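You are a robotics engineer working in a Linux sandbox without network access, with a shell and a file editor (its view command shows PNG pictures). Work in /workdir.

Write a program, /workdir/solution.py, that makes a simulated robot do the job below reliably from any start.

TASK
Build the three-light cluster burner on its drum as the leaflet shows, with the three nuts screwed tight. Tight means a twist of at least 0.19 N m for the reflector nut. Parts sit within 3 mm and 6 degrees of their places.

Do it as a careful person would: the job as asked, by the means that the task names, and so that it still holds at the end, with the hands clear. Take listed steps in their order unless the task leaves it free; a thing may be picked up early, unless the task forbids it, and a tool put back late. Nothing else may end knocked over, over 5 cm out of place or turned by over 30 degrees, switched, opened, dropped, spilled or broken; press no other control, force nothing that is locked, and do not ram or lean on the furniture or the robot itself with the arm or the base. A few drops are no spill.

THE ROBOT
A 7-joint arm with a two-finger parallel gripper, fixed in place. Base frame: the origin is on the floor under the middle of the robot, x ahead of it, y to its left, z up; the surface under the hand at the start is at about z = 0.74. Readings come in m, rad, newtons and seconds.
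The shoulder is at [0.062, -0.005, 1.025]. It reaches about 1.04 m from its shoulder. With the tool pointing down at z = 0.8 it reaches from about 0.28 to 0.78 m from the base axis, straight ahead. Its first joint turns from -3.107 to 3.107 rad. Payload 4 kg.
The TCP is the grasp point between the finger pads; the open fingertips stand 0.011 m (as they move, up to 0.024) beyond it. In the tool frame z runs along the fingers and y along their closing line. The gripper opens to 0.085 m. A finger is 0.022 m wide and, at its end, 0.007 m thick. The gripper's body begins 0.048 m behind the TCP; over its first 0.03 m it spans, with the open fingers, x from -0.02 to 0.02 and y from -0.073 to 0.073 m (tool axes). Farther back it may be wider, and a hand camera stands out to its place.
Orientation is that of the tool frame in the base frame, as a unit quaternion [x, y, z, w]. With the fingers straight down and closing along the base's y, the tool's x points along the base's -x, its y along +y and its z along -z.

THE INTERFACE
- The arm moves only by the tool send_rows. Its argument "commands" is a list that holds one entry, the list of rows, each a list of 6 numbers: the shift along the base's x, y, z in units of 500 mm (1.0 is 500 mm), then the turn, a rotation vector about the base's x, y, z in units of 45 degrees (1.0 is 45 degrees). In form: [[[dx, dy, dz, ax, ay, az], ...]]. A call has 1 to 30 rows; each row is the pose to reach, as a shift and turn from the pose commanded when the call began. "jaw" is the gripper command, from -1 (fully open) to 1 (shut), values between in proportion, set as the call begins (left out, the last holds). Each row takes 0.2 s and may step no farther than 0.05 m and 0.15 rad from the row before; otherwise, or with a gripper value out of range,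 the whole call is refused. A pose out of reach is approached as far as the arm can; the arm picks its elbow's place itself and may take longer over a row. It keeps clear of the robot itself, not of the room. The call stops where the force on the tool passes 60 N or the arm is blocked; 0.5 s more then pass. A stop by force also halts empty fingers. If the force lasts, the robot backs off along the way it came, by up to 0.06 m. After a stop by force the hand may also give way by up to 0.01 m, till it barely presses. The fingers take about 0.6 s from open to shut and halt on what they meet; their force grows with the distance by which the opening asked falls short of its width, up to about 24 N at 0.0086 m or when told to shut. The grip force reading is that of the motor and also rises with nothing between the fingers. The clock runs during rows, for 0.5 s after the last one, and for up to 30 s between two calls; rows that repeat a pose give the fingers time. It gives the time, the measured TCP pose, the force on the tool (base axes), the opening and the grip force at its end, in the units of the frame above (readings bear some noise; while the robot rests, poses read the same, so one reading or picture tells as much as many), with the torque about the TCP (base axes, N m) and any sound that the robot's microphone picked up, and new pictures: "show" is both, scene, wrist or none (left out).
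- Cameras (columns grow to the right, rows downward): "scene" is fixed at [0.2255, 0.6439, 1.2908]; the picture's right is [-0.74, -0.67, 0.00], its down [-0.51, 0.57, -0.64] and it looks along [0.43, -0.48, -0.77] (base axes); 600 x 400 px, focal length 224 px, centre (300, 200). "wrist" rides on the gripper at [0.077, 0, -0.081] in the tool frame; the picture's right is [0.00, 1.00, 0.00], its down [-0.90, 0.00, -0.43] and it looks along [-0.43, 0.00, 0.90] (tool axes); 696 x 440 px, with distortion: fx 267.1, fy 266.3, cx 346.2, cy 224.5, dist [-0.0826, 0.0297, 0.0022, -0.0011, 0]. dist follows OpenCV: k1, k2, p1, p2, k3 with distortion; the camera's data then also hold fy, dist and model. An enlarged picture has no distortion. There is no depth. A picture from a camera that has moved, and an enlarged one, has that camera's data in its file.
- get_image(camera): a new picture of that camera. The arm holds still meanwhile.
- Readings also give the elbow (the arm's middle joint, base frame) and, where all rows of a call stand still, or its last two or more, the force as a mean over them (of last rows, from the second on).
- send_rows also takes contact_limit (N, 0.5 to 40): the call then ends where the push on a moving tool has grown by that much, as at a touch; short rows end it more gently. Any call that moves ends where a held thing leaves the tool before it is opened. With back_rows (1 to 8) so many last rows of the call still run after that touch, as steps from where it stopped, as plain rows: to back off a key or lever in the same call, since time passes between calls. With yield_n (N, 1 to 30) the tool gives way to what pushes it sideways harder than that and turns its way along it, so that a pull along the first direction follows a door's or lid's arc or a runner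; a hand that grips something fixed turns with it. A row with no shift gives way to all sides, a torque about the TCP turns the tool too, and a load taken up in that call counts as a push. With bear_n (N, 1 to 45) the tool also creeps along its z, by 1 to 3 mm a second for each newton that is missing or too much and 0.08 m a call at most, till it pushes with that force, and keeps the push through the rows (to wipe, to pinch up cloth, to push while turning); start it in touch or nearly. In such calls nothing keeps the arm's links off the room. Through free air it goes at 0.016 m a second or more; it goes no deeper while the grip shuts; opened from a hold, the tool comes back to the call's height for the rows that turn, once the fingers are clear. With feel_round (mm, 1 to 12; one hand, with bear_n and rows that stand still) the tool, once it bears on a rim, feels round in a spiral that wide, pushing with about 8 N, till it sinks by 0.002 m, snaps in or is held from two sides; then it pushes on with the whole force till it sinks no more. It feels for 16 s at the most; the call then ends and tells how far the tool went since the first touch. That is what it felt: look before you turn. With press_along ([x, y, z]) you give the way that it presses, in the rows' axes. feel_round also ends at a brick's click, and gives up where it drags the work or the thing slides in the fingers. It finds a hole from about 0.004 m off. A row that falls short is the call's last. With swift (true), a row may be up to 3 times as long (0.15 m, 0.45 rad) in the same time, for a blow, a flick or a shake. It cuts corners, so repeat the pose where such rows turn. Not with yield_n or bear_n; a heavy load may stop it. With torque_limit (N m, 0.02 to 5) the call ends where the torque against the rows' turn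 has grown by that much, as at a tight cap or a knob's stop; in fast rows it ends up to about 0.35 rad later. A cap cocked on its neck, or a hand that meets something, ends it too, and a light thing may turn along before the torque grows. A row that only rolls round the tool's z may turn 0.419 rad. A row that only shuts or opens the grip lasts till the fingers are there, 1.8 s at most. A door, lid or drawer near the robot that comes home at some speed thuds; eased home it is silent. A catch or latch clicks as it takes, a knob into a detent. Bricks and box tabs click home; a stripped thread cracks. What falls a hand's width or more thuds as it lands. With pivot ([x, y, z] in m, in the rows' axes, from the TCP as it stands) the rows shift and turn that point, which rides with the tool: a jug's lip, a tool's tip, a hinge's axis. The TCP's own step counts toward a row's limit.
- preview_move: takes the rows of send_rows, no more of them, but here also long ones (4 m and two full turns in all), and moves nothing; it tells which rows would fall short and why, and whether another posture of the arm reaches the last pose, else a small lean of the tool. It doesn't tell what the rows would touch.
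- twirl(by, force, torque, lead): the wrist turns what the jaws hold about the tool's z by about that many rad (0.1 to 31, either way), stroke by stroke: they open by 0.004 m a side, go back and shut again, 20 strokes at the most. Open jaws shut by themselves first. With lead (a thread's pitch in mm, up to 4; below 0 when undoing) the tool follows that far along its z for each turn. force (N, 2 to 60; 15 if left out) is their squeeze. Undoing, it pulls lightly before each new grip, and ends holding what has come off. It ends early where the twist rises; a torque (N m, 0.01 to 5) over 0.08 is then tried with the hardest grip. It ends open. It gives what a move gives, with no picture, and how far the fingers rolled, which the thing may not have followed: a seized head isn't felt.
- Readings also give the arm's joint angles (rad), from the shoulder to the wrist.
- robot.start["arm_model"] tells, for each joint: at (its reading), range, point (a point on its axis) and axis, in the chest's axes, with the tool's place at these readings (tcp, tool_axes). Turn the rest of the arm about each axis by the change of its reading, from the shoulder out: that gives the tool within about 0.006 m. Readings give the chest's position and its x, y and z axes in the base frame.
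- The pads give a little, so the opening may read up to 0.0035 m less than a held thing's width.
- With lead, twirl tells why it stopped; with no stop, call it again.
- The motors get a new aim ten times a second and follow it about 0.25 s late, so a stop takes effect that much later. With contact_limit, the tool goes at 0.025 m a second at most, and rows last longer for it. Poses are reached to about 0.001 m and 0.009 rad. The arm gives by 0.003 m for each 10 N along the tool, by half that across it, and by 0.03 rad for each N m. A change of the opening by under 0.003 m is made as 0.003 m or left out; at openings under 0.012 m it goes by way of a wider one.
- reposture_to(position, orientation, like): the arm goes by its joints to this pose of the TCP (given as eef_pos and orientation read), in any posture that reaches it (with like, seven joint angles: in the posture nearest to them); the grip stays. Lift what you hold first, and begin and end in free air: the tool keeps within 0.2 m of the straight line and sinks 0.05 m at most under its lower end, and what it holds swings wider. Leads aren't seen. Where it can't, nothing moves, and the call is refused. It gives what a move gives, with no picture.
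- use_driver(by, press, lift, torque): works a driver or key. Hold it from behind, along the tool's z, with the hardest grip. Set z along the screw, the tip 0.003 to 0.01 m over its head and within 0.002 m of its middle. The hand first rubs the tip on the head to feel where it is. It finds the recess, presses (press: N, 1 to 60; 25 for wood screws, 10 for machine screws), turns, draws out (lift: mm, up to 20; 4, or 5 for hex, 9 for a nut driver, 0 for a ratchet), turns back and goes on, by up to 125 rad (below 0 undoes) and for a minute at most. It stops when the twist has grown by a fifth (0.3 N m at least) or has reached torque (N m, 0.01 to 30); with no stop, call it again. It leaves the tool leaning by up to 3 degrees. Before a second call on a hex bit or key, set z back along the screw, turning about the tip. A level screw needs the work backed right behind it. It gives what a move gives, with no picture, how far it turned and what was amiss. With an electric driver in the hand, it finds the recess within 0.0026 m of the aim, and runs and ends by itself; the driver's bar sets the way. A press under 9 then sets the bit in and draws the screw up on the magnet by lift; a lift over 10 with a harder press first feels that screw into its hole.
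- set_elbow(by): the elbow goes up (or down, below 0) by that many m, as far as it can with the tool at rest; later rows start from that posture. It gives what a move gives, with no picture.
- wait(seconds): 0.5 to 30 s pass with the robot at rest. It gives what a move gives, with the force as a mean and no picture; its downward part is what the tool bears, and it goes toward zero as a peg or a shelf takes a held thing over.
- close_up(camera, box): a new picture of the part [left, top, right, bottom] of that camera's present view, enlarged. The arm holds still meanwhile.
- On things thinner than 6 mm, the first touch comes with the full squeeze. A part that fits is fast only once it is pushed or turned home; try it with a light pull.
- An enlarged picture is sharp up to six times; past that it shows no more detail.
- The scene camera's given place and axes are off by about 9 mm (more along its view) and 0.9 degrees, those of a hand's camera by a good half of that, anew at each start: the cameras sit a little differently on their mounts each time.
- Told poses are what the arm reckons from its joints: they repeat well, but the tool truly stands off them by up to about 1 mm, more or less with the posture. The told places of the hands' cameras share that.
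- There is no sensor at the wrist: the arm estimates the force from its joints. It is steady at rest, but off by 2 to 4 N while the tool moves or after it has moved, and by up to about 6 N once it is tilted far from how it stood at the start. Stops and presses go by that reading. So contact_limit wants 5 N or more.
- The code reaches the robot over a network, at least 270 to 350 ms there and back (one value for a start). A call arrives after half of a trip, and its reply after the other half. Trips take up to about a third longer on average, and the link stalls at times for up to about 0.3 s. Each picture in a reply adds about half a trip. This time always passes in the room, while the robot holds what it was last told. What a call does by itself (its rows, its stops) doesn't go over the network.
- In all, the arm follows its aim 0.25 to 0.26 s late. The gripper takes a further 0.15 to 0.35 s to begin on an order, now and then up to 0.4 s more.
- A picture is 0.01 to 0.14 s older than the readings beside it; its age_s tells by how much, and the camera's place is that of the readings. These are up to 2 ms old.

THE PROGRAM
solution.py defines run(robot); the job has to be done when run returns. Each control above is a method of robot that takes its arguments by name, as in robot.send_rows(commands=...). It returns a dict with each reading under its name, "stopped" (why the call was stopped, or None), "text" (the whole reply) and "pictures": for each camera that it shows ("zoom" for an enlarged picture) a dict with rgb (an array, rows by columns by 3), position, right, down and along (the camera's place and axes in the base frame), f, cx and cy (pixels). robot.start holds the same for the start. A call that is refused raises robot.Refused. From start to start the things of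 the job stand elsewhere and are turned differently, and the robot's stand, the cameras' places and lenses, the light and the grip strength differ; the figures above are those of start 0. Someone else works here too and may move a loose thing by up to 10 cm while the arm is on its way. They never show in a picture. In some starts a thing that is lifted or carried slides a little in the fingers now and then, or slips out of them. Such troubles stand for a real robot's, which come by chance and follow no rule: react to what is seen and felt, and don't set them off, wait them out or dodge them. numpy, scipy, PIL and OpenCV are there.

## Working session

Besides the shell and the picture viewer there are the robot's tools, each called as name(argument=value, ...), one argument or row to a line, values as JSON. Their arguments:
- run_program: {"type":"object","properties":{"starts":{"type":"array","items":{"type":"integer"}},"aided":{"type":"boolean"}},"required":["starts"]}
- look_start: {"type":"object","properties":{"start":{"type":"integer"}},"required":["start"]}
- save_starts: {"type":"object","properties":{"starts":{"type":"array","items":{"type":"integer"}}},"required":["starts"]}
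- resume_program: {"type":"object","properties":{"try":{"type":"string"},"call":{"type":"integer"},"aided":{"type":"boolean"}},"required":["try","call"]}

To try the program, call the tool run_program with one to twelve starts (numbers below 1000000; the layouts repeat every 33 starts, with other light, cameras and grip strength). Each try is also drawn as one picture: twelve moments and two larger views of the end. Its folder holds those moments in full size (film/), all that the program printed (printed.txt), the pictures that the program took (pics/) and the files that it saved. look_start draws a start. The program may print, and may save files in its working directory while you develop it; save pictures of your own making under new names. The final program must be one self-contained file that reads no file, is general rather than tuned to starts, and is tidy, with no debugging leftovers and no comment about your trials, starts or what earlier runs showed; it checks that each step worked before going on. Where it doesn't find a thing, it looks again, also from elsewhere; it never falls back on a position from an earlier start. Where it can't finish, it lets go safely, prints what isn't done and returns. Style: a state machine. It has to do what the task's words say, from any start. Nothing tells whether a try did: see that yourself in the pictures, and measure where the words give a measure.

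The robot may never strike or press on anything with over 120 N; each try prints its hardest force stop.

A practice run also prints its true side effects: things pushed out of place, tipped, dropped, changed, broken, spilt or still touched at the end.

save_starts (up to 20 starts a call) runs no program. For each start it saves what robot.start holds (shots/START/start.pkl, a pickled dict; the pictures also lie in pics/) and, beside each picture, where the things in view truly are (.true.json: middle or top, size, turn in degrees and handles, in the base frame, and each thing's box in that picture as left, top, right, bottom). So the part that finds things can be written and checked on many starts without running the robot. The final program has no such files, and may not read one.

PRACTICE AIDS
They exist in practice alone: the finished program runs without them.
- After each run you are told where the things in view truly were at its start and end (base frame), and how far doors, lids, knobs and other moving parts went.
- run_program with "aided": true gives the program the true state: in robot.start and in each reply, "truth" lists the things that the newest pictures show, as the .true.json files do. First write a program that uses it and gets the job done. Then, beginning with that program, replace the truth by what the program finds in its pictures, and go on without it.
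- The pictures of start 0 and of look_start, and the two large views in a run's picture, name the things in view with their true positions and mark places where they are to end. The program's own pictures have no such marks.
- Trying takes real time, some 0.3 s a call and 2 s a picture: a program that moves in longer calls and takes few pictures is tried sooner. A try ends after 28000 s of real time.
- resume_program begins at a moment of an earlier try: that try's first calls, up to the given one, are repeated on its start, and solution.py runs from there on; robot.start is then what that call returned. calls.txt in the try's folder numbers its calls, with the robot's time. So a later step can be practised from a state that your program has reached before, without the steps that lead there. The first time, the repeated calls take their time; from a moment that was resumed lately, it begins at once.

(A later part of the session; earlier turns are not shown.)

```bash
cd /workdir && cut -c1-900 runs/011_start9/printed.txt | sed 's/| stopped in row.*//' | head -90
```

```text
cal [-4.5, 6.5, -9.6] [426.7, 465.1, 739.8] [0.83, 0.81, 0.82, 0.81]
== spacer sleeve call 10 found [-0.2, -0.7, -0.0] 0.75 lean -0 j [1.2, 1.1, -0.2, 0.6, 0.2, 1.4, -0.1]
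 grasp True [-0.3, -0.5, -0.1] open 20.0 grip 28.2 F [0.5, -0.1, 1.0]
 held [0.1, -0.1, 0.2] [-0.4 -0.1  0. ] 0.59 drum [-0.0, 0.5, 0.0] 0.76 open 20.0 grip 28.1 F [-1.2, -1.8, 0.5] truth ([0.2, -0.1, -0.3], 0, [0.834, 0.854])
 in [0.0, 0.7, -0.1] True [0.5, -0.5, 33.9] open 20.0 grip 27.9 F [-0.9, -1.8, 6.4] | None
 check [0.3, 0.5, 1.0] 0.69 truth ([0.3, 0.5, 0.2], 0, [0.774, 0.794])
== spacer sleeve call 27 found [-0.2, -0.7, -0.0] 0.78 lean 21 j [1.1, 1.2, -0.1, 0.5, 0.2, 1.1, -0.0]
 grasp True [-0.2, 0.3, -0.0] open 20.0 grip 27.0 F [-0.2, 1.6, 0.4]
 held [0.6, -0.6, -0.1] [-0.1  0.   0. ] 0.71 drum [-0.1, -0.4, 0.0] 0.80 open 20.0 grip 27.9 F [-1.4, 0.9, 1.0] truth ([0.6, 0.2, -0.7], 0, [0.834, 0.854])
 in [-0.8, -0.0, -0.6] False [0.5, -0.4, 34.4] open 20.0 grip 28.1 F [-2.0, 0.9, 1.8] 
 check [0.1, 0.1, -0.0] 0.77 truth ([0.2, 0.4, 0.2], 0, [0.774, 0.794])
== spacer sleeve call 46 found [0.0, -1.0, -0.0] 0.87 lean 33 j [1.2, 1.2, -0.2, 0.6, 0.2, 0.7, -0.1]
 grasp True [0.1, -0.1, -0.0] open 20.0 grip 28.0 F [-3.0, 1.3, 0.8]
 held [0.4, -0.5, 0.3] [0.2 0.1 0. ] 0.83 drum [0.4, 0.3, 0.0] 0.81 open 20.0 grip 28.1 F [-1.7, 0.0, 2.3] truth ([0.4, 0.9, 0.0], 0, [0.835, 0.855])
 in [0.5, 0.3, 0.7] True [-0.1, 0.1, 34.0] open 20.0 grip 27.6 F [-3.9, 0.5, 6.5] | None
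 check [-0.1, -0.8, -0.3] 0.86 truth ([0.2, -0.1, 0.2], 0, [0.774, 0.794])
== reflector call 63 found [-0.0, -0.5, 0.0] 0.77 lean 18 j [0.8, 1.2, -0.3, 0.5, 0.2, 1.1, 0.2]
 grasp True [-0.3, 0.2, 0.3] open 20.8 grip 28.4 F [-0.5, 0.1, 0.7]
 held [0.4, -0.7, 0.0] [0.2 0.  0.2] 0.74 drum [-0.3, -0.1, 0.0] 0.58 open 20.8 grip 28.2 F [-2.2, -2.0, -0.9] truth ([-0.1, 0.3, 0.0], 0, [0.834, 0.86])
 in [0.2, -0.1, 0.2] True [0.5, -0.2, 54.4] open 20.8 grip 28.0 F [-2.8, -0.9, 5.9] | None
 check [0.3, 0.2, 0.4] 0.73 truth ([0.2, 0.7, 0.2], 0, [0.794, 0.818])
== nut call 81 found [-0.4, -0.4, 0.0] 0.67 lean 0 j [0.7, 0.6, -0.2, 1.9, 0.2, 0.7, -0.2]
 grasp True [-0.1, 0.0, -0.0] open 25.7 grip 27.9 F [-0.3, -0.7, 3.4]
 held [-0.0, -0.2, 0.5] [-0.3 -0.3  0. ] 0.70 drum [-0.1, 0.1, 0.0] 0.73 open 25.7 grip 27.2 F [-1.1, 0.0, -0.1] truth ([0.9, 0.5, 0.3], 0, [0.835, 0.847])
 in [-0.2, -0.1, 0.0] False [-0.4, 0.6, 65.4] open 25.1 grip 27.6 F [-1.7, -1.7, 1.8] 
 twirl 62.9 t 258 'time: 258.1\neef_pos: [0.4245, 0.5119, 0.829]\norientation: [-0.444, 0.896, -0.002, 0.009]\nforce: [-0.6, -1.0, 0.2]\nmean force: [-0.52, -0.96, 0.25]\nmoment: [0.08, 0.07, 0.32]\nopening: 0.0383\ngrasp_force: 0.0\njoint angles: [1.189, 0.977, 0.536, 1.086, -0.466, 1.176, -2.906]\nelbow: [0.1971, 0.3228, 1.257]\nchest position: [-0.0001, 0.0001, 1.0248]\nchest axes: [[1.0, 0.0, 0.0], [0.0, 1.0, 0.0], [0.0, 0.0, 1.0]]\nfingers rolled: 15.708\nstrokes: 6' None
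 twirl 58.8 t 330 'time: 330.3\neef_pos: [0.4242, 0.5118, 0.8249]\norientation: [-0.517, 0.856, -0.005, 0.007]\nforce: [-1.2, -1.5, 0.3]\nmean force: [-1.21, -1.54, 0.33]\nmoment: [0.08, -0.07, 0.06]\nopening: 0.0383\ngrasp_force: 0.0\njoint angles: [1.18, 0.981, 0.511, 1.084, -0.442, 1.169, -2.754]\nelbow: [0.2001, 0.3222, 1.2562]\nchest position: [-0.0001, 0.0001, 1.0248]\nchest axes: [[1.0, 0.0, 0.0], [0.0, 1.0, 0.0], [0.0, 0.0, 1.0]]\nfingers rolled: 15.533\nstrokes: 6' None
 twirl 56.9 t 380 'time: 380.0\neef_pos: [0.4243, 0.5117, 0.823]\norientation: [0.925, 0.38, 0.01, 0.002]\nforce: [-0.9, 0.0, -0.3]\nmean force: [-0.92, -0.01, -0.27]\nmoment: [-0.17, -0.05, 0.14]\nopening: 0.0389\ngrasp_force: 0.0\njoint angles: [0.897, 0.953, -0.134, 1.079, 0.141, 1.103, -0.258]\nelbow: [0.2779, 0.264, 1.2691]\nchest position: [-0.0001, 0.0001, 1.0248]\nchest axes: [[1.0, 0.0, 0.0], [0.0, 1.0, 0.0], [0.0, 0.0, 1.0]]\nfingers rolled: 6.51\nstrokes: 5\nstopped: the twist at the wrist rose to the torque asked for' the twist at the wrist rose to the torque asked for
 check [0.1, 0.3, -0.3] 0.75 truth ([0.4, 0.6, 0.2], 0, [0.798, 0.81])
== nut call 104 found [-0.6, -0.4, 0.0] 0.69 lean 0 j [0.6, 0.6, -0.2, 1.8, 0.1, 0.8, -0.1]
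 grasp True [-0.6, -0.4, -0.1] open 25.1 grip 28.1 F [-1.1, -0.5, 2.0]
 held [0.5, -0.5, -0.4] [ 0.1 -0.  -0. ] 0.63 drum [0.1, 0.5, 0.0] 0.70 open 25.1 grip 27.8 F [-0.4, -0.5, 0.2] truth ([0.4, 0.4, -0.2], 0, [0.835, 0.847])
 in [0.2, 0.4, -0.1] False [0.5, 0.2, 66.3] open 25.1 grip 27.5 F [-0.7, 1.0, 1.9] 
  own 0 67.3 t 422 [-0.01, 0.03, 0.11] [-0.18, -0.01, -0.07] [0.0, -0.9, 1.4] [0.5, 0.9, -0.7, 1.4, 0.6, 1.1, 1.9] stopped in row 2: the torque grew by the amount asked; the commanded pose is now the measured one
 twirl 62.9 t 491 'time: 491.3\neef_pos: [0.3878, 0.441, 0.829]\norientation: [-0.367, 0.93, -0.001, -0.002]\nforce: [-1.0, -1.2, 1.1]\nmean force: [-0.99, -1.16, 1.14]\nmoment: [-0.08, -0.15, 0.05]\nopening: 0.0397\ngrasp_force: 0.1\njoint angles: [1.286, 0.852, 0.656, 1.436, -0.559, 1.047, -2.904]\nelbow: [0.1561, 0.3039, 1.2991]\nchest position: [-0.0001, 0.0001, 1.0248]\nchest axes: [[1.0, 0.0, 0.0], [0.0, 1.0, 0.0], [0.0, 0.0, 1.0]]\nfingers rolled: 15.882\nstrokes: 6' None
 twirl 59.0 t 563 'time: 563.2\neef_pos: [0.3881, 0.4411, 0.8251]\norientation: [-0.368, 0.93, 0.002, 0.003]\nforce: [-0.6, -1.7, -0.3]\nmean force: [-0.56, -1.71, -0.26]\nmoment: [0.24, 0.07, 0.07]\nopening: 0.0383\ngrasp_force: 0.1\njoint angles: [1.283, 0.848, 0.644, 1.452, -0.559, 1.021, -2.897]\nelbow: [0.1572, 0.303, 1.3]\nchest position: [-0.0001, 0.0001, 1.0248]\nchest axes: [[1.0, 0.0, 0.0], [0.0, 1.0, 0.0], [0.0, 0.0, 1.0]]\nfingers rolled: 15.708\nstrokes: 6' None
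 twirl 57.7 t 614 'time: 613.5\neef_pos: [0.3878, 0.4411, 0.8238]\norientation: [0.781, -0.624, -0.001, -0.005]\nforce: [-0.6, 0.2, -0.2]\nmean force: [-0.53, 0.07, -0.26]\nmoment: [-0.18, -0.05, 0.1]\nopening: 0.0383\ngrasp_force: 0.1\njoint angles: [1.147, 0.799, 0.384, 1.45, -0.339, 0.948, -2.019]\nelbow: [0.1899, 0.2739, 1.3161]\nchest position: [-0.0001, 0.0001, 1.0248]\nchest axes: [[1.0, 0.0, 0.0], [0.0, 1.0, 0.0], [0.0, 0.0, 1.0]]\nfingers rolled: 5.62\nstrokes: 5\nstopped: the twist at the wrist rose to the torque asked for' the twist at the wrist rose to the torque asked for
 check [-0.0, -0.4, 0.1] 0.71 truth ([-0.2, 0.1, 0.2], 0, [0.798, 0.81])
== nut call 133 found [-0.2, -0.7, 0.0] 0.73 lean 0 j [0.6, 0.5, -0.2, 2.1, 0.1, 0.6, -0.1]
 grasp True [-0.0, 0.2, 0.3] open 25.7 grip 27.8 F [0.2, -0.5, 1.1]
 held [-0.0, -0.1, 0.6] [-0.2 -0.3  0. ] 0.67 drum [0.2, -0.4, 0.0] 0.72 open 25.7 grip 27.6 F [0.0, -1.6, 0.2] truth ([0.4, 0.1, 0.6], 0, [0.835, 0.847])
 in [0.7, -0.3, -0.3] False [0.0, 0.2, 65.0] open 25.1 grip 27.7 F [-2.2, -0.1, 0.6] 
 twirl 62.6 t 711 'time: 710.6\neef_pos: [0.4678, 0.4445, 0.8287]\norientation: [-0.367, 0.93, -0.003, 0.002]\nforce: [0.2, -0.3, 0.1]\nmean force: [0.33, -0.39, 0.12]\nmoment: [0.06, 0.09, -0.06]\nopening: 0.0383\ngrasp_force: 0.1\njoint angles: [1.112, 0.942, 0.602, 1.199, -0.518, 1.147, -2.889]\nelbow: [0.2171, 0.3038, 1.2691]\nchest position: [-0.0001, 0.0001, 1.0248]\nchest axes: [[1.0, 0.0, 0.0], [0.0, 1.0, 0.0], [0.0, 0.0, 1.0]]\nfingers rolled: 15.184\nstrokes: 6' None
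 twirl 58.5 t 782 'time: 782.2\neef_pos: [0.4672, 0.4441, 0.8246]\norientation: [-0.37, 0.929, -0.005, -0.006]\nforce: [0.0, -0.8, 1.0]\nmean force: [-0.07, -0.78, 1.0]\nmoment: [-0.2, -0.01, -0.04]\nopening: 0.0383\ngrasp_force: 0.1\njoint angles: [1.105, 0.956, 0.597, 1.182, -0.517, 1.164, -2.889]\nelbow: [0.221, 0.3061, 1.2653]\nchest position: [-0.0001, 0.0001, 1.0248]\nchest axes: [[1.0, 0.0, 0.0], [0.0, 1.0, 0.0], [0.0, 0.0, 1.0]]\nfingers rolled: 15.708\nstrokes: 6' None
 twirl 56.1 t 853 'time: 852.8\neef_pos: [0.4681, 0.4448, 0.8222]\norientation: [0.835, 0.551, -0.006, 0.002]\nforce: [-0.8, -1.4, -0.7]\nmean force: [-0.75, -1.55, -0.7]\nmoment: [0.03, -0.06, 0.04]\nopening: 0.0383\ngrasp_force: 0.1\njoint angles: [0.712, 0.929, -0.244, 1.157, 0.222, 1.093, 0.199]\nelbow: [0.3181, 0.215, 1.2781]\nchest position: [-0.0001, 0.0001, 1.0248]\nchest axes: [[1.0, 0.0, 0.0], [0.0, 1.0, 0.0], [0.0, 0.0, 1.0]]\nfingers rolled: 7.924\nstrokes: 7' None
 check [-0.1, -0.3, -0.0] 0.74 truth ([0.3, -0.3, 0.2], 0, [0.798, 0.81])
== pilot tube call 155 found [-0.1, -1.3, 0.0] 0.69 lean 54 j [1.1, 1.2, -0.1, 0.8, 0.2, 0.3, -0.2]
 grasp True [0.1, -0.4, -0.8] open 18.1 grip 27.7 F [-2.6, 1.4, 1.3]
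 held [-0.8, -0.3, 1.2] [ 0.8 -0.4 -0. ] 0.73 drum [0.2, -0.7, 0.0] 0.70 open 18.1 grip 28.5 F [-2.5, 2.4, 0.4] truth ([-0.4, 0.8, 1.5], 1, [0.832, 0.926])
 in [-0.1, 0.2, 0.1] False [0.6, -0.2, 20.8] open 18.1 grip 27.3 F [-3.8, 2.6, 1.0] 
 push False [2.4, -1.1, 20.8] open 18.1 grip 27.9 F [-3.2, 2.8, 2.0]
 check [0.6, 0.1, -6.3] 0.77 truth ([-0.2, 0.1, -1.8], 0, [0.762, 0.856])
== nozzle call 176 found [-0.1, 0.2, 0.0] 0.71 lean -0 j [0.5, 0.7, -0.2, 1.6, 0.2, 0.9, -0.1]
 grasp True [-0.3, 0.2, 0.0] open 17.3 grip 27.8 F [0.6, -0.6, 0.6]
 held [0.1, -0.1, -0.2] [-0.4 -0.1  0. ] 0.56 drum [-0.4, 0.4, 0.0] 0.70 open 17.3 grip 27.1 F [-0.7, -1.2, -0.6] truth ([0.4, -0.2, -0.1], 1, [0.835, 0.867])
 in [-0.2, 0.1, -0.6] False [0.1, 0.2, 72.2] open 17.3 grip 27.4 F [-0.7, -0.4, 1.3] 
 push False [0.6, -0.3, 72.1] open 17.3 grip 27.9 F [-0.1, -0.7, 1.0]
 check [0.5, -0.1, 2.7] 0.64 truth ([1.0, -0.2, 2.2], 0, [0.812, 0.844])
== nozzle call 196 found [-0.8, -0.7, 0.0] 0.73 lean -0 j [0.4, 0.5, -0.3, 2.0, 0.2, 0.7, 0.3]
 grasp True [0.2, 0.8, 0.2] open 17.5 grip 28.0 F [-0.3, -1.3, 0.9]
 held [0.7, -0.4, -0.6] [ 0.3 -0.1  0. ] 0.54 drum [0.1, 0.7, 0.0] 0.77 open 17.5 grip 27.8 F [-0.9, -1.0, 0.2] truth ([0.3, 0.2, -0.1], 0, [0.835, 0.867])
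 in [-0.1, -0.6, 0.1] False [0.1, 0.1, 72.4] open 17.5 grip 27.5 F [-0.9, 0.0, 2.4] 
 push False [0.1, 0.1, 72.3] open 17.5 grip 28.1 F [-1.3, -0.2, 1.1]
 check [-0.1, -0.2, 3.1] 0.58 truth ([-0.3, 0.0, 2.2], 0, [0.812, 0.844])
== nozzle call 216 found [-0.3, -0.2, 0.0] 0.75 lean -0 j [0.4, 0.5, 0.1, 2.0, -0.1, 0.6, -0.7]
 grasp True [0.2, 0.2, 0.4] open 17.5 grip 27.7 F [0.0, -0.2, 1.7]
 held [0.1, -0.9, -0.3] [ 0.2  0.1 -0. ] 0.48 drum [0.5, -0.4, 0.0] 0.68 open 17.5 grip 27.3 F [-0.6, -0.5, -0.7] truth ([0.7, 0.4, 0.6], 0, [0.835, 0.867])
 in [0.5, 0.3, 0.7] False [0.5, 0.2, 78.9] open 17.5 grip 27.8 F [-0.8, -0.7, 0.7] 
 push True [0.3, -0.1, 70.8] open 17.5 grip 27.6 F [-1.5, -2.4, 8.7]
 check [0.0, 0.0, 2.8] 0.65 truth ([-0.1, -0.2, 2.2], 0, [0.812, 0.844])
== mantle call 234 found [-0.9, -0.5, 0.0] 0.74 lean -0 j [0.2, 0.6, -0.1, 1.8, 0.1, 0.8, -0.1]
 grasp True [-0.1, -0.9, -0.1] open 27.3 grip 28.0 F [0.1, -0.3, 1.9]
 held [-0.5, 0.7, 0.9] [-0.1  1.2 -0. ] 0.62 drum [-0.1, -0.2, 0.0] 0.53 open 27.3 grip 27.9 F [-0.5, -1.9, -0.4] truth ([0.5, 0.6, 1.2], 0, [0.857, 0.897])
 in [-0.2, 0.1, -0.8] False [0.3, -0.4, 94.0] open 27.3 grip 27.3 F [-0.2, -0.4, 1.5] 
 push True [1.8, -1.1, 93.5] open 27.3 grip 28.2 F [-1.5, -2.7, 16.7]
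 check [0.0, 0.5, 2.8] 0.68 truth ([0.5, 0.7, 3.2], 0, [0.835, 0.875])
== mantle call 254 found [-0.5, 0.2, 0.0] 0.75 lean -0 j [0.3, 0.4, -0.1, 2.2, 0.1, 0.5, -0.1]
 grasp True [0.3, 0.1, 0.1] open 27.5 grip 27.9 F [-0.8, -0.4, 1.0]
 held [0.1, -0.1, 0.5] [-0.5  1.5 -0. ] 0.63 drum [-0.4, -1.1, 0.0] 0.63 open 27.5 grip 28.3 F [0.0, -1.8, -0.3] truth ([0.3, 0.7, 0.2], 0, [0.857, 0.897])
 in [0.0, 0.1, -0.0] False [1.0, 0.3, 94.3] open 27.5 grip 27.6 F [0.6, -1.0, 0.9] 
 push False [1.0, -0.2, 94.1] open 27.3 grip 28.0 F [0.1, -1.5, 2.4]
 check [0.2, 0.6, 3.6] 0.61 truth ([0.1, 1.2, 3.2], 0, [0.835, 0.875])
== mantle call 273 found [-0.7, 0.2, 0.0] 0.74 lean -0 j [0.4, 0.5, -0.1, 2.0, 0.1, 0.6, -0.1]
 grasp True [-0.6, -0.3, 0.0] open 27.3 grip 28.2 F [-0.7, -1.3, 0.5]
 held [-0.1, -0.3, 0.9] [-0.1  1.   0. ] 0.61 drum [0.3, 1.2, 0.0] 0.55 open 27.3 grip 27.4 F [-0.8, 0.8, 1.4] truth ([1.0, 0.4, 0.8], 0, [0.857, 0.897])
 in [0.7, -0.5, -0.1] False [0.3, -0.5, 94.3] open 27.3 grip 27.8 F [-1.2, -1.4, 1.9] 
 push False [0.8, -1.3, 94.1] open 27.3 grip 28.0 F [-1.4, -0.8, 2.6]
 check [0.5, 0.4, 3.0] 0.66 truth ([1.2, 0.9, 3.2], 0, [0.835, 0.875])
```

View /workdir/runs/011_start9/film.png

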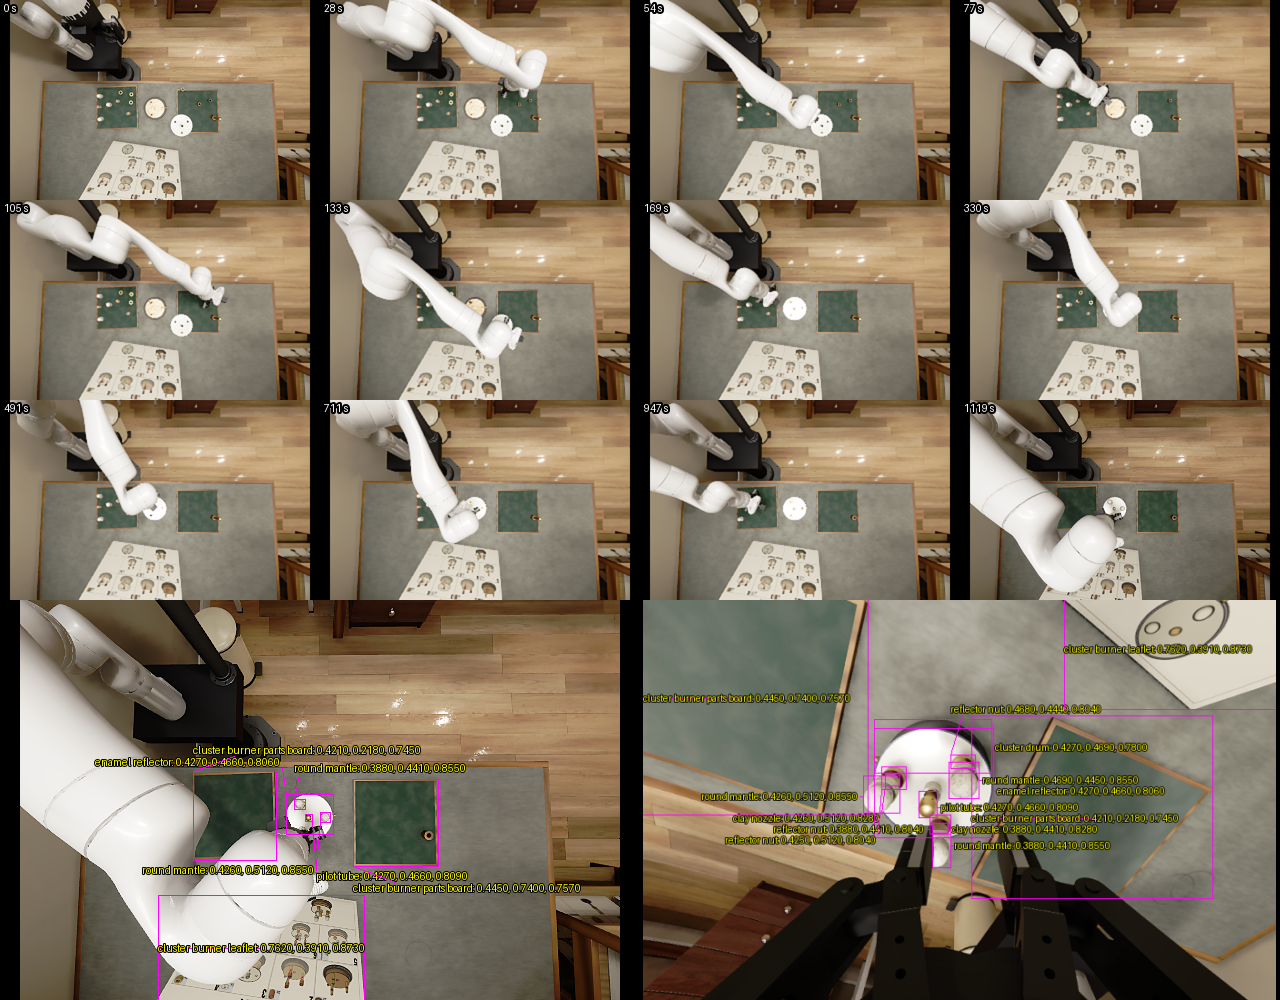

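```bash
cd /workdir && sed -n '94,104p' runs/011_start9/calls.txt; cat > dev/probe2.py <<'E'
import numpy as np
from scipy.spatial.transform import Rotation
def run(robot):
    def yaw(r):
        R=Rotation.from_quat(r['orientation']).as_matrix(); return np.degrees(np.arctan2(R[0,1],-R[1,1]))
    def nut():
        r=robot.close_up(camera='wrist',box=[270,220,420,320])
        t=[t for t in r['truth'] if t['name']=='reflector nut' and t['centre'][2]>0.78]
        return (t[0]['yaw'],t[0]['foot_top_z'][0]) if t else None
    def roll(a,n=1,**k): return robot.send_rows(commands=[[[0,0,0,0,0,-a*(i+1)/n/(np.pi/4)] for i in range(n)]+[[0,0,0,0,0,-a/(np.pi/4)]]],**k)
    def extra(r): return [l for l in r['text'].split('\n') if l.split(':')[0] in('sound','stopped','fingers rolled','strokes') or 'sound' in l]
    print('start',nut())
    r=robot.twirl(by=31,force=15,torque=0.3,lead=1.5); print(extra(r),nut(),r['joint angles'][6])
    r=roll(-1.0,4); r=roll(0.05); print('free',r['moment'][2]); r=roll(0.05); print('free',r['moment'][2],nut())
    r=roll(0,1,jaw=1.0); r=roll(0,3); print('grip',r['moment'][2],r['grasp_force'],round(yaw(r),1),nut())
    for i in range(26):
        r=roll(0.025 if i<12 else 0.08); print(i,r['moment'][2],round(yaw(r),1),nut() if i%2 else '',extra(r) or '')
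    r=roll(0,1,jaw=0.1); r=roll(0,3); print('open',r['moment'][2],nut())
    r=roll(0,1,jaw=1.0); r=roll(0,3); print('grip',r['moment'][2],round(yaw(r),1))
    for i in range(14):
        r=roll(-0.03 if i<8 else -0.1); print('undo',i,r['moment'][2],round(yaw(r),1),nut() if i%2 else '',extra(r) or '')
E
cp dev/probe2.py solution.py
```

```text
94 190.8 s send_rows
95 192.3 s send_rows
96 193.7 s send_rows
97 195.2 s send_rows
98 258.1 s twirl
99 330.3 s twirl
100 380.0 s twirl
101 381.8 s send_rows
102 382.1 s close_up
103 385.8 s send_rows
104 386.1 s close_up
```

resume_program(
  try="011_start9",
  call=99,
  aided=true,
)

```text
start 9: the program ran to its end; ended at 464 s after 75 calls; force stops 0; side effects: cl nut2 is still touched; picture: runs/012_start9/film.png
truly, at the start (base frame, m): cluster drum middle [0.427, 0.469, 0.78], turned 3.0 degrees; spacer sleeve middle [0.378, 0.813, 0.76], turned -86.0 degrees; clay nozzle middle [0.418, 0.113, 0.766], turned 171.0 degrees; round mantle middle [0.404, 0.173, 0.77], turned -107.0 degrees; spacer sleeve middle [0.309, 0.641, 0.76], turned 154.0 degrees; clay nozzle middle [0.382, 0.231, 0.766], turned 143.0 degrees; round mantle middle [0.35, 0.113, 0.77], turned 92.0 degrees; spacer sleeve middle [0.401, 0.745, 0.76], turned 67.0 degrees; clay nozzle middle [0.459, 0.298, 0.766], turned -39.0 degrees; round mantle middle [0.495, 0.123, 0.77], turned 92.0 degrees; enamel reflector middle [0.536, 0.635, 0.762], turned -88.0 degrees; pilot tube middle [0.485, 0.835, 0.797], turned -90.0 degrees; reflector nut middle [0.39, 0.312, 0.756], turned 0.0 degrees; reflector nut middle [0.326, 0.245, 0.756], turned -118.0 degrees; reflector nut middle [0.338, 0.314, 0.756], turned 148.0 degrees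; cluster burner parts board middle [0.421, 0.218, 0.745], turned -88.0 degrees
truly, at the end (base frame, m): cluster drum middle [0.427, 0.469, 0.78], turned 2.0 degrees; clay nozzle middle [0.418, 0.113, 0.766], turned 171.0 degrees; round mantle middle [0.404, 0.173, 0.77], turned -107.0 degrees; round mantle middle [0.35, 0.113, 0.77], turned 92.0 degrees; clay nozzle middle [0.459, 0.298, 0.766], turned -39.0 degrees; round mantle middle [0.495, 0.123, 0.77], turned 92.0 degrees; enamel reflector middle [0.427, 0.466, 0.806], turned -118.0 degrees; pilot tube middle [0.485, 0.835, 0.797], turned -90.0 degrees; reflector nut middle [0.425, 0.512, 0.804], turned -165.0 degrees; cluster burner parts board middle [0.445, 0.74, 0.757], turned -90.0 degrees; cluster burner parts board middle [0.421, 0.218, 0.745], turned -88.0 degrees; cluster burner leaflet middle [0.762, 0.391, 0.873], turned -98.0 degrees
start (168.0, 0.799)
['fingers rolled: 6.51', 'strokes: 6', 'stopped: the twist at the wrist rose to the torque asked for'] (154.0, 0.798) -0.258
free 0.26
free 0.15 (154.0, 0.798)
grip 0.15 27.8 96.3 (154.0, 0.798)
0 0.21 94.9  
1 0.23 93.6 (154.0, 0.798) 
2 0.2 92.3  
3 0.14 90.6 (154.0, 0.798) 
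4 0.17 89.2  
5 0.09 87.4 (154.0, 0.798) 
6 0.08 86.3  
7 0.19 84.6 (154.0, 0.798) 
8 0.07 83.2  
9 0.18 81.9 (154.0, 0.798) 
10 0.2 80.5  
11 0.3 79.1 (154.0, 0.798) 
12 0.37 75.0  
13 0.46 70.3 (154.0, 0.798) 
14 0.33 65.7  
15 0.17 60.7 (154.0, 0.798) 
16 0.11 55.9  
17 0.06 51.6 (154.0, 0.798) 
18 0.35 47.2  
19 0.37 42.6 (154.0, 0.798) 
20 0.21 37.8  
21 0.2 33.4 (154.0, 0.798) 
22 0.11 28.7  
23 0.0 23.6 (154.0, 0.798) 
24 0.19 19.6  
25 0.34 15.2 (154.0, 0.798) 
open 0.06 (154.0, 0.798)
grip 0.12 14.8
undo 0 -0.04 16.2  
undo 1 -0.04 18.1 (154.0, 0.798) 
undo 2 -0.1 19.4  
undo 3 -0.05 21.1 (154.0, 0.798) 
undo 4 -0.04 22.7  
undo 5 -0.12 24.7 (156.0, 0.798) 
undo 6 0.02 26.5  
undo 7 0.05 28.4 (160.0, 0.798) 
undo 8 -0.12 34.2  
undo 9 0.22 40.0 (171.0, 0.798) 
undo 10 0.15 45.8  
undo 11 0.06 51.2 (-177.0, 0.798) 
undo 12 0.1 57.0  
undo 13 0.19 62.8 (-165.0, 0.798)
```

```bash
cd /workdir && cat > dev/probe2.py <<'E'
import numpy as np
from scipy.spatial.transform import Rotation
def run(robot):
    def nut():
        r=robot.close_up(camera='wrist',box=[270,220,420,320])
        t=[t for t in r['truth'] if t['name']=='reflector nut' and t['centre'][2]>0.78]
        return t[0]['yaw'] if t else None
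    def roll(a,n=1,dz=0,**k): return robot.send_rows(commands=[[[0,0,dz*(i+1)/n/.5,0,0,-a*(i+1)/n/(np.pi/4)] for i in range(n)]+[[0,0,dz/.5,0,0,-a/(np.pi/4)]]],**k)
    def extra(r): return [l for l in r['text'].split('\n') if l.split(':')[0] in('sound','stopped','fingers rolled','strokes') or 'sound' in l]
    def sweep(jaw,s=1,n=10):
        roll(-0.2*s); roll(0.2*s)
        r=roll(0,1,jaw=jaw); r=roll(0,3); g=r['grasp_force']; M=[]
        for i in range(n): M.append(roll(0.08*s)['moment'][2])
        y=nut(); roll(0,1,jaw=0.1); roll(0,3); roll(-0.08*s*n,3)
        return np.array(M),g,y
    r=robot.twirl(by=31,force=15,torque=0.1,lead=1.5); print(extra(r),nut(),r['joint angles'][6])
    f,_,_=sweep(0.1); print('free',f,f.mean().round(3))
    for jaw in (1.0,1.0):
        m,g,y=sweep(jaw); print('jaw',jaw,g,y,(m-f).round(2),(m-f)[3:].mean().round(3))
    r=robot.twirl(by=6,force=60,torque=1.0,lead=0.0); print(extra(r),nut(),r['joint angles'][6])
    f,_,_=sweep(0.1,-1,14); print('free undo',f,f.mean().round(3))
    m,g,y=sweep(1.0,-1,14); print('undo',g,y,(m-f).round(2))
E
cp dev/probe2.py solution.py
```

```text
(no output)
```

resume_program(
  try="011_start9",
  call=99,
  aided=true,
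)

```text
start 9: the program ran to its end; ended at 529 s after 102 calls; force stops 0; side effects: none; picture: runs/013_start9/film.png
truly, at the start (base frame, m): cluster drum middle [0.427, 0.469, 0.78], turned 3.0 degrees; spacer sleeve middle [0.378, 0.813, 0.76], turned -86.0 degrees; clay nozzle middle [0.418, 0.113, 0.766], turned 171.0 degrees; round mantle middle [0.404, 0.173, 0.77], turned -107.0 degrees; spacer sleeve middle [0.309, 0.641, 0.76], turned 154.0 degrees; clay nozzle middle [0.382, 0.231, 0.766], turned 143.0 degrees; round mantle middle [0.35, 0.113, 0.77], turned 92.0 degrees; spacer sleeve middle [0.401, 0.745, 0.76], turned 67.0 degrees; clay nozzle middle [0.459, 0.298, 0.766], turned -39.0 degrees; round mantle middle [0.495, 0.123, 0.77], turned 92.0 degrees; enamel reflector middle [0.536, 0.635, 0.762], turned -88.0 degrees; pilot tube middle [0.485, 0.835, 0.797], turned -90.0 degrees; reflector nut middle [0.39, 0.312, 0.756], turned 0.0 degrees; reflector nut middle [0.326, 0.245, 0.756], turned -118.0 degrees; reflector nut middle [0.338, 0.314, 0.756], turned 148.0 degrees; cluster burner parts board middle [0.421, 0.218, 0.745], turned -88.0 degrees
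truly, at the end (base frame, m): cluster drum middle [0.427, 0.469, 0.78], turned 2.0 degrees; clay nozzle middle [0.418, 0.113, 0.766], turned 171.0 degrees; round mantle middle [0.404, 0.173, 0.77], turned -107.0 degrees; clay nozzle middle [0.382, 0.231, 0.766], turned 143.0 degrees; round mantle middle [0.35, 0.113, 0.77], turned 92.0 degrees; spacer sleeve middle [0.388, 0.442, 0.784], turned 56.0 degrees; clay nozzle middle [0.459, 0.298, 0.766], turned -39.0 degrees; round mantle middle [0.495, 0.123, 0.77], turned 92.0 degrees; enamel reflector middle [0.427, 0.466, 0.806], turned -118.0 degrees; pilot tube middle [0.485, 0.835, 0.797], turned -90.0 degrees; reflector nut middle [0.39, 0.312, 0.756], turned 0.0 degrees; reflector nut middle [0.326, 0.245, 0.756], turned -118.0 degrees; reflector nut middle [0.425, 0.512, 0.804], turned -147.0 degrees; cluster burner parts board middle [0.445, 0.74, 0.757], turned -90.0 degrees; cluster burner parts board middle [0.421, 0.218, 0.745], turned -88.0 degrees; cluster burner leaflet middle [0.762, 0.391, 0.873], turned -98.0 degrees
['fingers rolled: 6.301', 'strokes: 5', 'stopped: the twist at the wrist rose to the torque asked for'] 165.0 -0.03
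free [0.13 0.12 0.11 0.16 0.09 0.17 0.02 0.07 0.17 0.19] 0.123
jaw 1.0 28.1 155.0 [-0.04  0.17  0.29  0.12  0.27  0.01  0.12 -0.07  0.04  0.21] 0.1
jaw 1.0 27.3 155.0 [ 0.03  0.02  0.07  0.15  0.22 -0.08  0.22 -0.01 -0.1   0.16] 0.08
['fingers rolled: 6.004', 'strokes: 3'] 154.0 -2.642
free undo [ 0.    0.08  0.05 -0.05  0.15  0.12 -0.05  0.21  0.12 -0.04  0.06  0.12
 -0.03  0.04] 0.056
undo 27.7 -147.0 [-0.04 -0.36 -0.07  0.11 -0.24 -0.14  0.14 -0.14 -0.06  0.05 -0.02 -0.05
  0.07  0.11]
```

```bash
cd /workdir && ls && ls src dev && wc -l src/* dev/*.py && cat src/a_head.py src/b_shapes.py
```

```text
dev
m.png
m2.png
pics
runs
shots
solution.py
src
start0
tab.py
tmp
dev:
build.sh
c1.py
c2.py
c3.py
c4.py
cal0.npy
cal1.npy
core.py
geo.py
geo2.py
geo3.py
geo4.py
geo5.py
geo6.py
grip.py
h1.py
lib0.py
m1.py
m2.py
m3.py
mont.py
p1.py
p2.py
probe1.py
probe2.py
reach.py
s1.py
t1.py
t2.py
truth.py
v1.py
viz.py

src:
a_head.py
b_shapes.py
c_vision.py
d_world.py
e_arm.py
f_plan.py
g_see.py
    91 src/a_head.py
    97 src/b_shapes.py
   165 src/c_vision.py
   124 src/d_world.py
   147 src/e_arm.py
   217 src/f_plan.py
    79 src/g_see.py
    24 dev/c1.py
    27 dev/c2.py
    26 dev/c3.py
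    27 dev/c4.py
   920 dev/core.py
    41 dev/geo.py
    24 dev/geo2.py
    59 dev/geo3.py
    21 dev/geo4.py
    55 dev/geo5.py
    20 dev/geo6.py
    13 dev/grip.py
    18 dev/h1.py
    74 dev/lib0.py
    17 dev/m1.py
    28 dev/m2.py
    31 dev/m3.py
    13 dev/mont.py
    26 dev/p1.py
    18 dev/p2.py
   119 dev/probe1.py
    22 dev/probe2.py
    26 dev/reach.py
     8 dev/s1.py
    19 dev/t1.py
     9 dev/t2.py
    40 dev/truth.py
     7 dev/v1.py
    16 dev/viz.py
  2668 total
"""Builds the three-light cluster burner on its drum.

Order, as on the leaflet: three spacer sleeves, the reflector, three nuts (screwed
tight), the pilot tube, three clay nozzles, three mantles.

All parts are turned shapes, so one edge fit finds them on the table, in the fingers
and on the drum. The hand camera's mounting is calibrated on the drum first.
Lengths are in metres, except the outlines of the parts, which are in millimetres.
"""
import functools
import itertools
from dataclasses import dataclass, field

import cv2
import numpy as np
from scipy.spatial import ConvexHull
from scipy.spatial.transform import Rotation

MM = 1e-3
UP = np.array([0.0, 0.0, 1.0])
THIRDS = np.arange(3) * 2 * np.pi / 3


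# ---------------------------------------------------------------- geometry

def turn(vector):
    return Rotation.from_rotvec(vector).as_matrix()


def turn_of(matrix):
    return Rotation.from_matrix(matrix).as_rotvec()


def unit(v):
    return v / (np.linalg.norm(v, axis=-1, keepdims=True) + 1e-12)


def heading(angle):
    return np.stack([np.cos(angle), np.sin(angle), np.zeros_like(angle)], -1)


def angle_between(a, b):
    return float(np.arccos(np.clip(unit(a) @ unit(b), -1, 1)))


def swing(a, b):
    """The shortest turn that takes direction a to direction b."""
    axis = np.cross(a, b)
    if np.linalg.norm(axis) < 1e-9:
        axis = np.cross(a, [0.6, 0.8, 0.0])
    return turn(unit(axis) * angle_between(a, b))


def gap_xy(a, b):
    return float(np.hypot(a[0] - b[0], a[1] - b[1]))


class Pose:
    """A rigid placement: position p and rotation matrix R."""

    def __init__(self, p=(0, 0, 0), R=np.eye(3)):
        self.p = np.array(p, float)
        self.R = np.array(R, float)

    def __matmul__(self, other):
        return Pose(self.p + self.R @ other.p, self.R @ other.R)

    def inverse(self):
        return Pose(-self.R.T @ self.p, self.R.T)

    def apply(self, points):
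        return np.asarray(points) @ self.R.T + self.p

    def local(self, points):
        return (np.asarray(points) - self.p) @ self.R

    def shifted(self, by):
        return Pose(self.p + by, self.R)

    def turned(self, rotation, about):
        return Pose(about + rotation @ (self.p - about), rotation @ self.R)

    def toward(self, other, share):
        return Pose(self.p + share * (other.p - self.p),
                    turn(share * turn_of(other.R @ self.R.T)) @ self.R)

    @property
    def axis(self):
        return self.R[:, 2]


# ---------------------------------------------------------------- shapes

class Turned:
    """A solid of revolution. Its outline runs up the outside and down the bore."""

    GRID = 0.1

    def __init__(self, outline, at=(0, 0, 0), hollow=False):
        o = np.array(outline, float)
        self.at = np.array(at, float)
        self.hollow = hollow
        self.outline = o * MM
        self.solid = np.zeros((int(o[:, 1].max() / self.GRID) + 3, int(o[:, 0].max() / self.GRID) + 3), np.uint8)
        cv2.fillPoly(self.solid, [np.round(o / self.GRID + [0, 1]).astype(np.int32)], 1)
        along = unit(np.roll(o, -1, 0) - o)
        outward = np.c_[along[:, 1], -along[:, 0]] * (-1 if hollow else 1)
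        rings, walls = [], []
        for i, (r, h) in enumerate(o):
            if r > 0 and along[i] @ along[i - 1] < 0.87:
                a = np.linspace(0, 2 * np.pi, int(26 + r), endpoint=False)
                n = unit(outward[i] + outward[i - 1])
                rings.append(np.c_[r * heading(a) * MM + h * MM * UP + self.at, heading(a + np.pi / 2),
                                   n[0] * heading(a) + n[1] * UP])
            step = o[(i + 1) % len(o)] - o[i]
            if not hollow and step[1] > 1.4:
                count = int(np.linalg.norm(step) / 1.4)
                for share in (np.arange(count) + 0.5) / count:
                    walls.append([*(o[i] + share * step) * MM, *outward[i]])
        self.rings = np.vstack(rings)
        self.walls = np.array(walls).reshape(-1, 4)

    def contains(self, points):
        q = (points - self.at) / (self.GRID * MM)
        r = np.minimum(np.hypot(q[..., 0], q[..., 1]) + 0.5, self.solid.shape[1] - 1).astype(int)
        h = np.clip(q[..., 2] + 1.5, 0, self.solid.shape[0] - 1).astype(int)
        return self.solid[h, r] > 0

    def slices(self):
        """Rows of (point on the axis, radius) that cover the body."""
        radii = [np.flatnonzero(row)[-1] if row.any() else None for row in self.solid]
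        bands = []
        for h, r in ((h, r) for h, r in enumerate(radii) if r is not None):
            if not bands or h - bands[-1][0] > 70 or abs(r - bands[-1][2]) > 20:
                bands.append([h, h, r])
            bands[-1][1:] = h, max(r, bands[-1][2])
        return np.array([[*self.at + (h - 1) * self.GRID * MM * UP, r * self.GRID * MM] for _, h, r in bands])

    def edges(self, eye):
        """Rows of (point, tangent, outward normal): the rings, and the contour seen from eye."""
        e = eye - self.at
        r, h, nr, nh = self.walls.T
        cosine = (r - nh * (e[2] - h) / nr) / max(np.hypot(e[0], e[1]), 1e-6)
        r, h, nr, nh, cosine = (v[np.abs(cosine) < 0.97, None] for v in (r, h, nr, nh, cosine))
        rows = [self.rings]
        for side in (-1, 1):
            out = heading(np.arctan2(e[1], e[0]) + side * np.arccos(cosine[:, 0]))
            rows.append(np.c_[r * out + h * UP + self.at, nr * UP - nh * out, nr * out + nh * UP])
        return np.vstack(rows)


class Shape:
    """Turned bodies joined into one rigid thing; hollow bodies are holes through it."""

    def __init__(self, *bodies):
        self.bodies = bodies
        self.height = max(b.outline[:, 1].max() for b in bodies)
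        self.radius = bodies[0].outline[:, 0].max()
        self.slices = np.vstack([b.slices() for b in bodies if not b.hollow])

    def contains(self, points):
        inside = np.zeros(points.shape[:-1], bool)
        for body in self.bodies:
            inside = inside & ~body.contains(points) if body.hollow else inside | body.contains(points)
        return inside

    def edges(self, eye):
        return np.vstack([b.edges(eye) for b in self.bodies])


POSTS = 0.046 * heading(THIRDS)
POST = [(3.1, 34), (6.2, 34), (6.2, 66.7), (5.3, 68.5), (5.3, 80.1), (4.4, 81), (3.1, 81)]
DRUM = Shape(Turned([(0, 0), (73.9, 0), (73.9, 9.8), (71, 12.6), (59, 12.6), (59, 34), (7.5, 34), (6.3, 32.8),
                     (6.3, 24), (0, 24)]), *[Turned(POST, at) for at in POSTS])
SLEEVE = Shape(Turned([(6.7, 1), (7.65, 0), (9.6, 0), (10, 0.5), (10, 19.5), (9.6, 20), (7.65, 20), (6.7, 19)]))
REFLECTOR = Shape(Turned([(7.1, 0), (70, 0), (70, 3), (68.5, 4), (10.5, 4), (10.5, 24), (7.9, 24), (7.1, 23)]),
                  *[Turned([(0, 0), (6.7, 0), (6.7, 4), (0, 4)], at, hollow=True) for at in POSTS])
NUT = Shape(Turned([(6.6, 0.7), (7.15, 0), (12.2, 0), (13, 0.8), (13, 11.2), (12.2, 12), (7.15, 12), (6.6, 11.3)]))
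PILOT = Shape(Turned([(0, 0), (5, 0), (5.9, 1), (5.9, 74), (9, 74), (9, 88.4), (8.3, 90.4), (6.8, 92.1),
                      (3.5, 93.7), (0, 94)]))
HOLDER = Shape(Turned([(7.7, 0), (14, 0), (14, 24), (7.7, 24)]))
NOZZLE = Shape(Turned([(5.5, 1), (6.5, 0), (8.5, 0), (9, 0.5), (9, 14), (6.95, 17), (6.95, 19.8), (8, 22), (8, 31),
                       (7, 32), (4.5, 32), (2.8, 30.3), (2.8, 13), (5.5, 13)]))
MANTLE = Shape(Turned([(8.4, 1), (9.4, 0), (13.5, 0), (14, 0.5), (14, 12.9), (13.4, 13.4), (11.1, 13.4),
                       (11.4, 15.5), (12.5, 19.7), (12.6, 27.4), (11.1, 31.5), (9.6, 34.8), (7, 37.6), (4, 39.2),
                       (0, 40), (0, 11), (8.4, 11)]))
```

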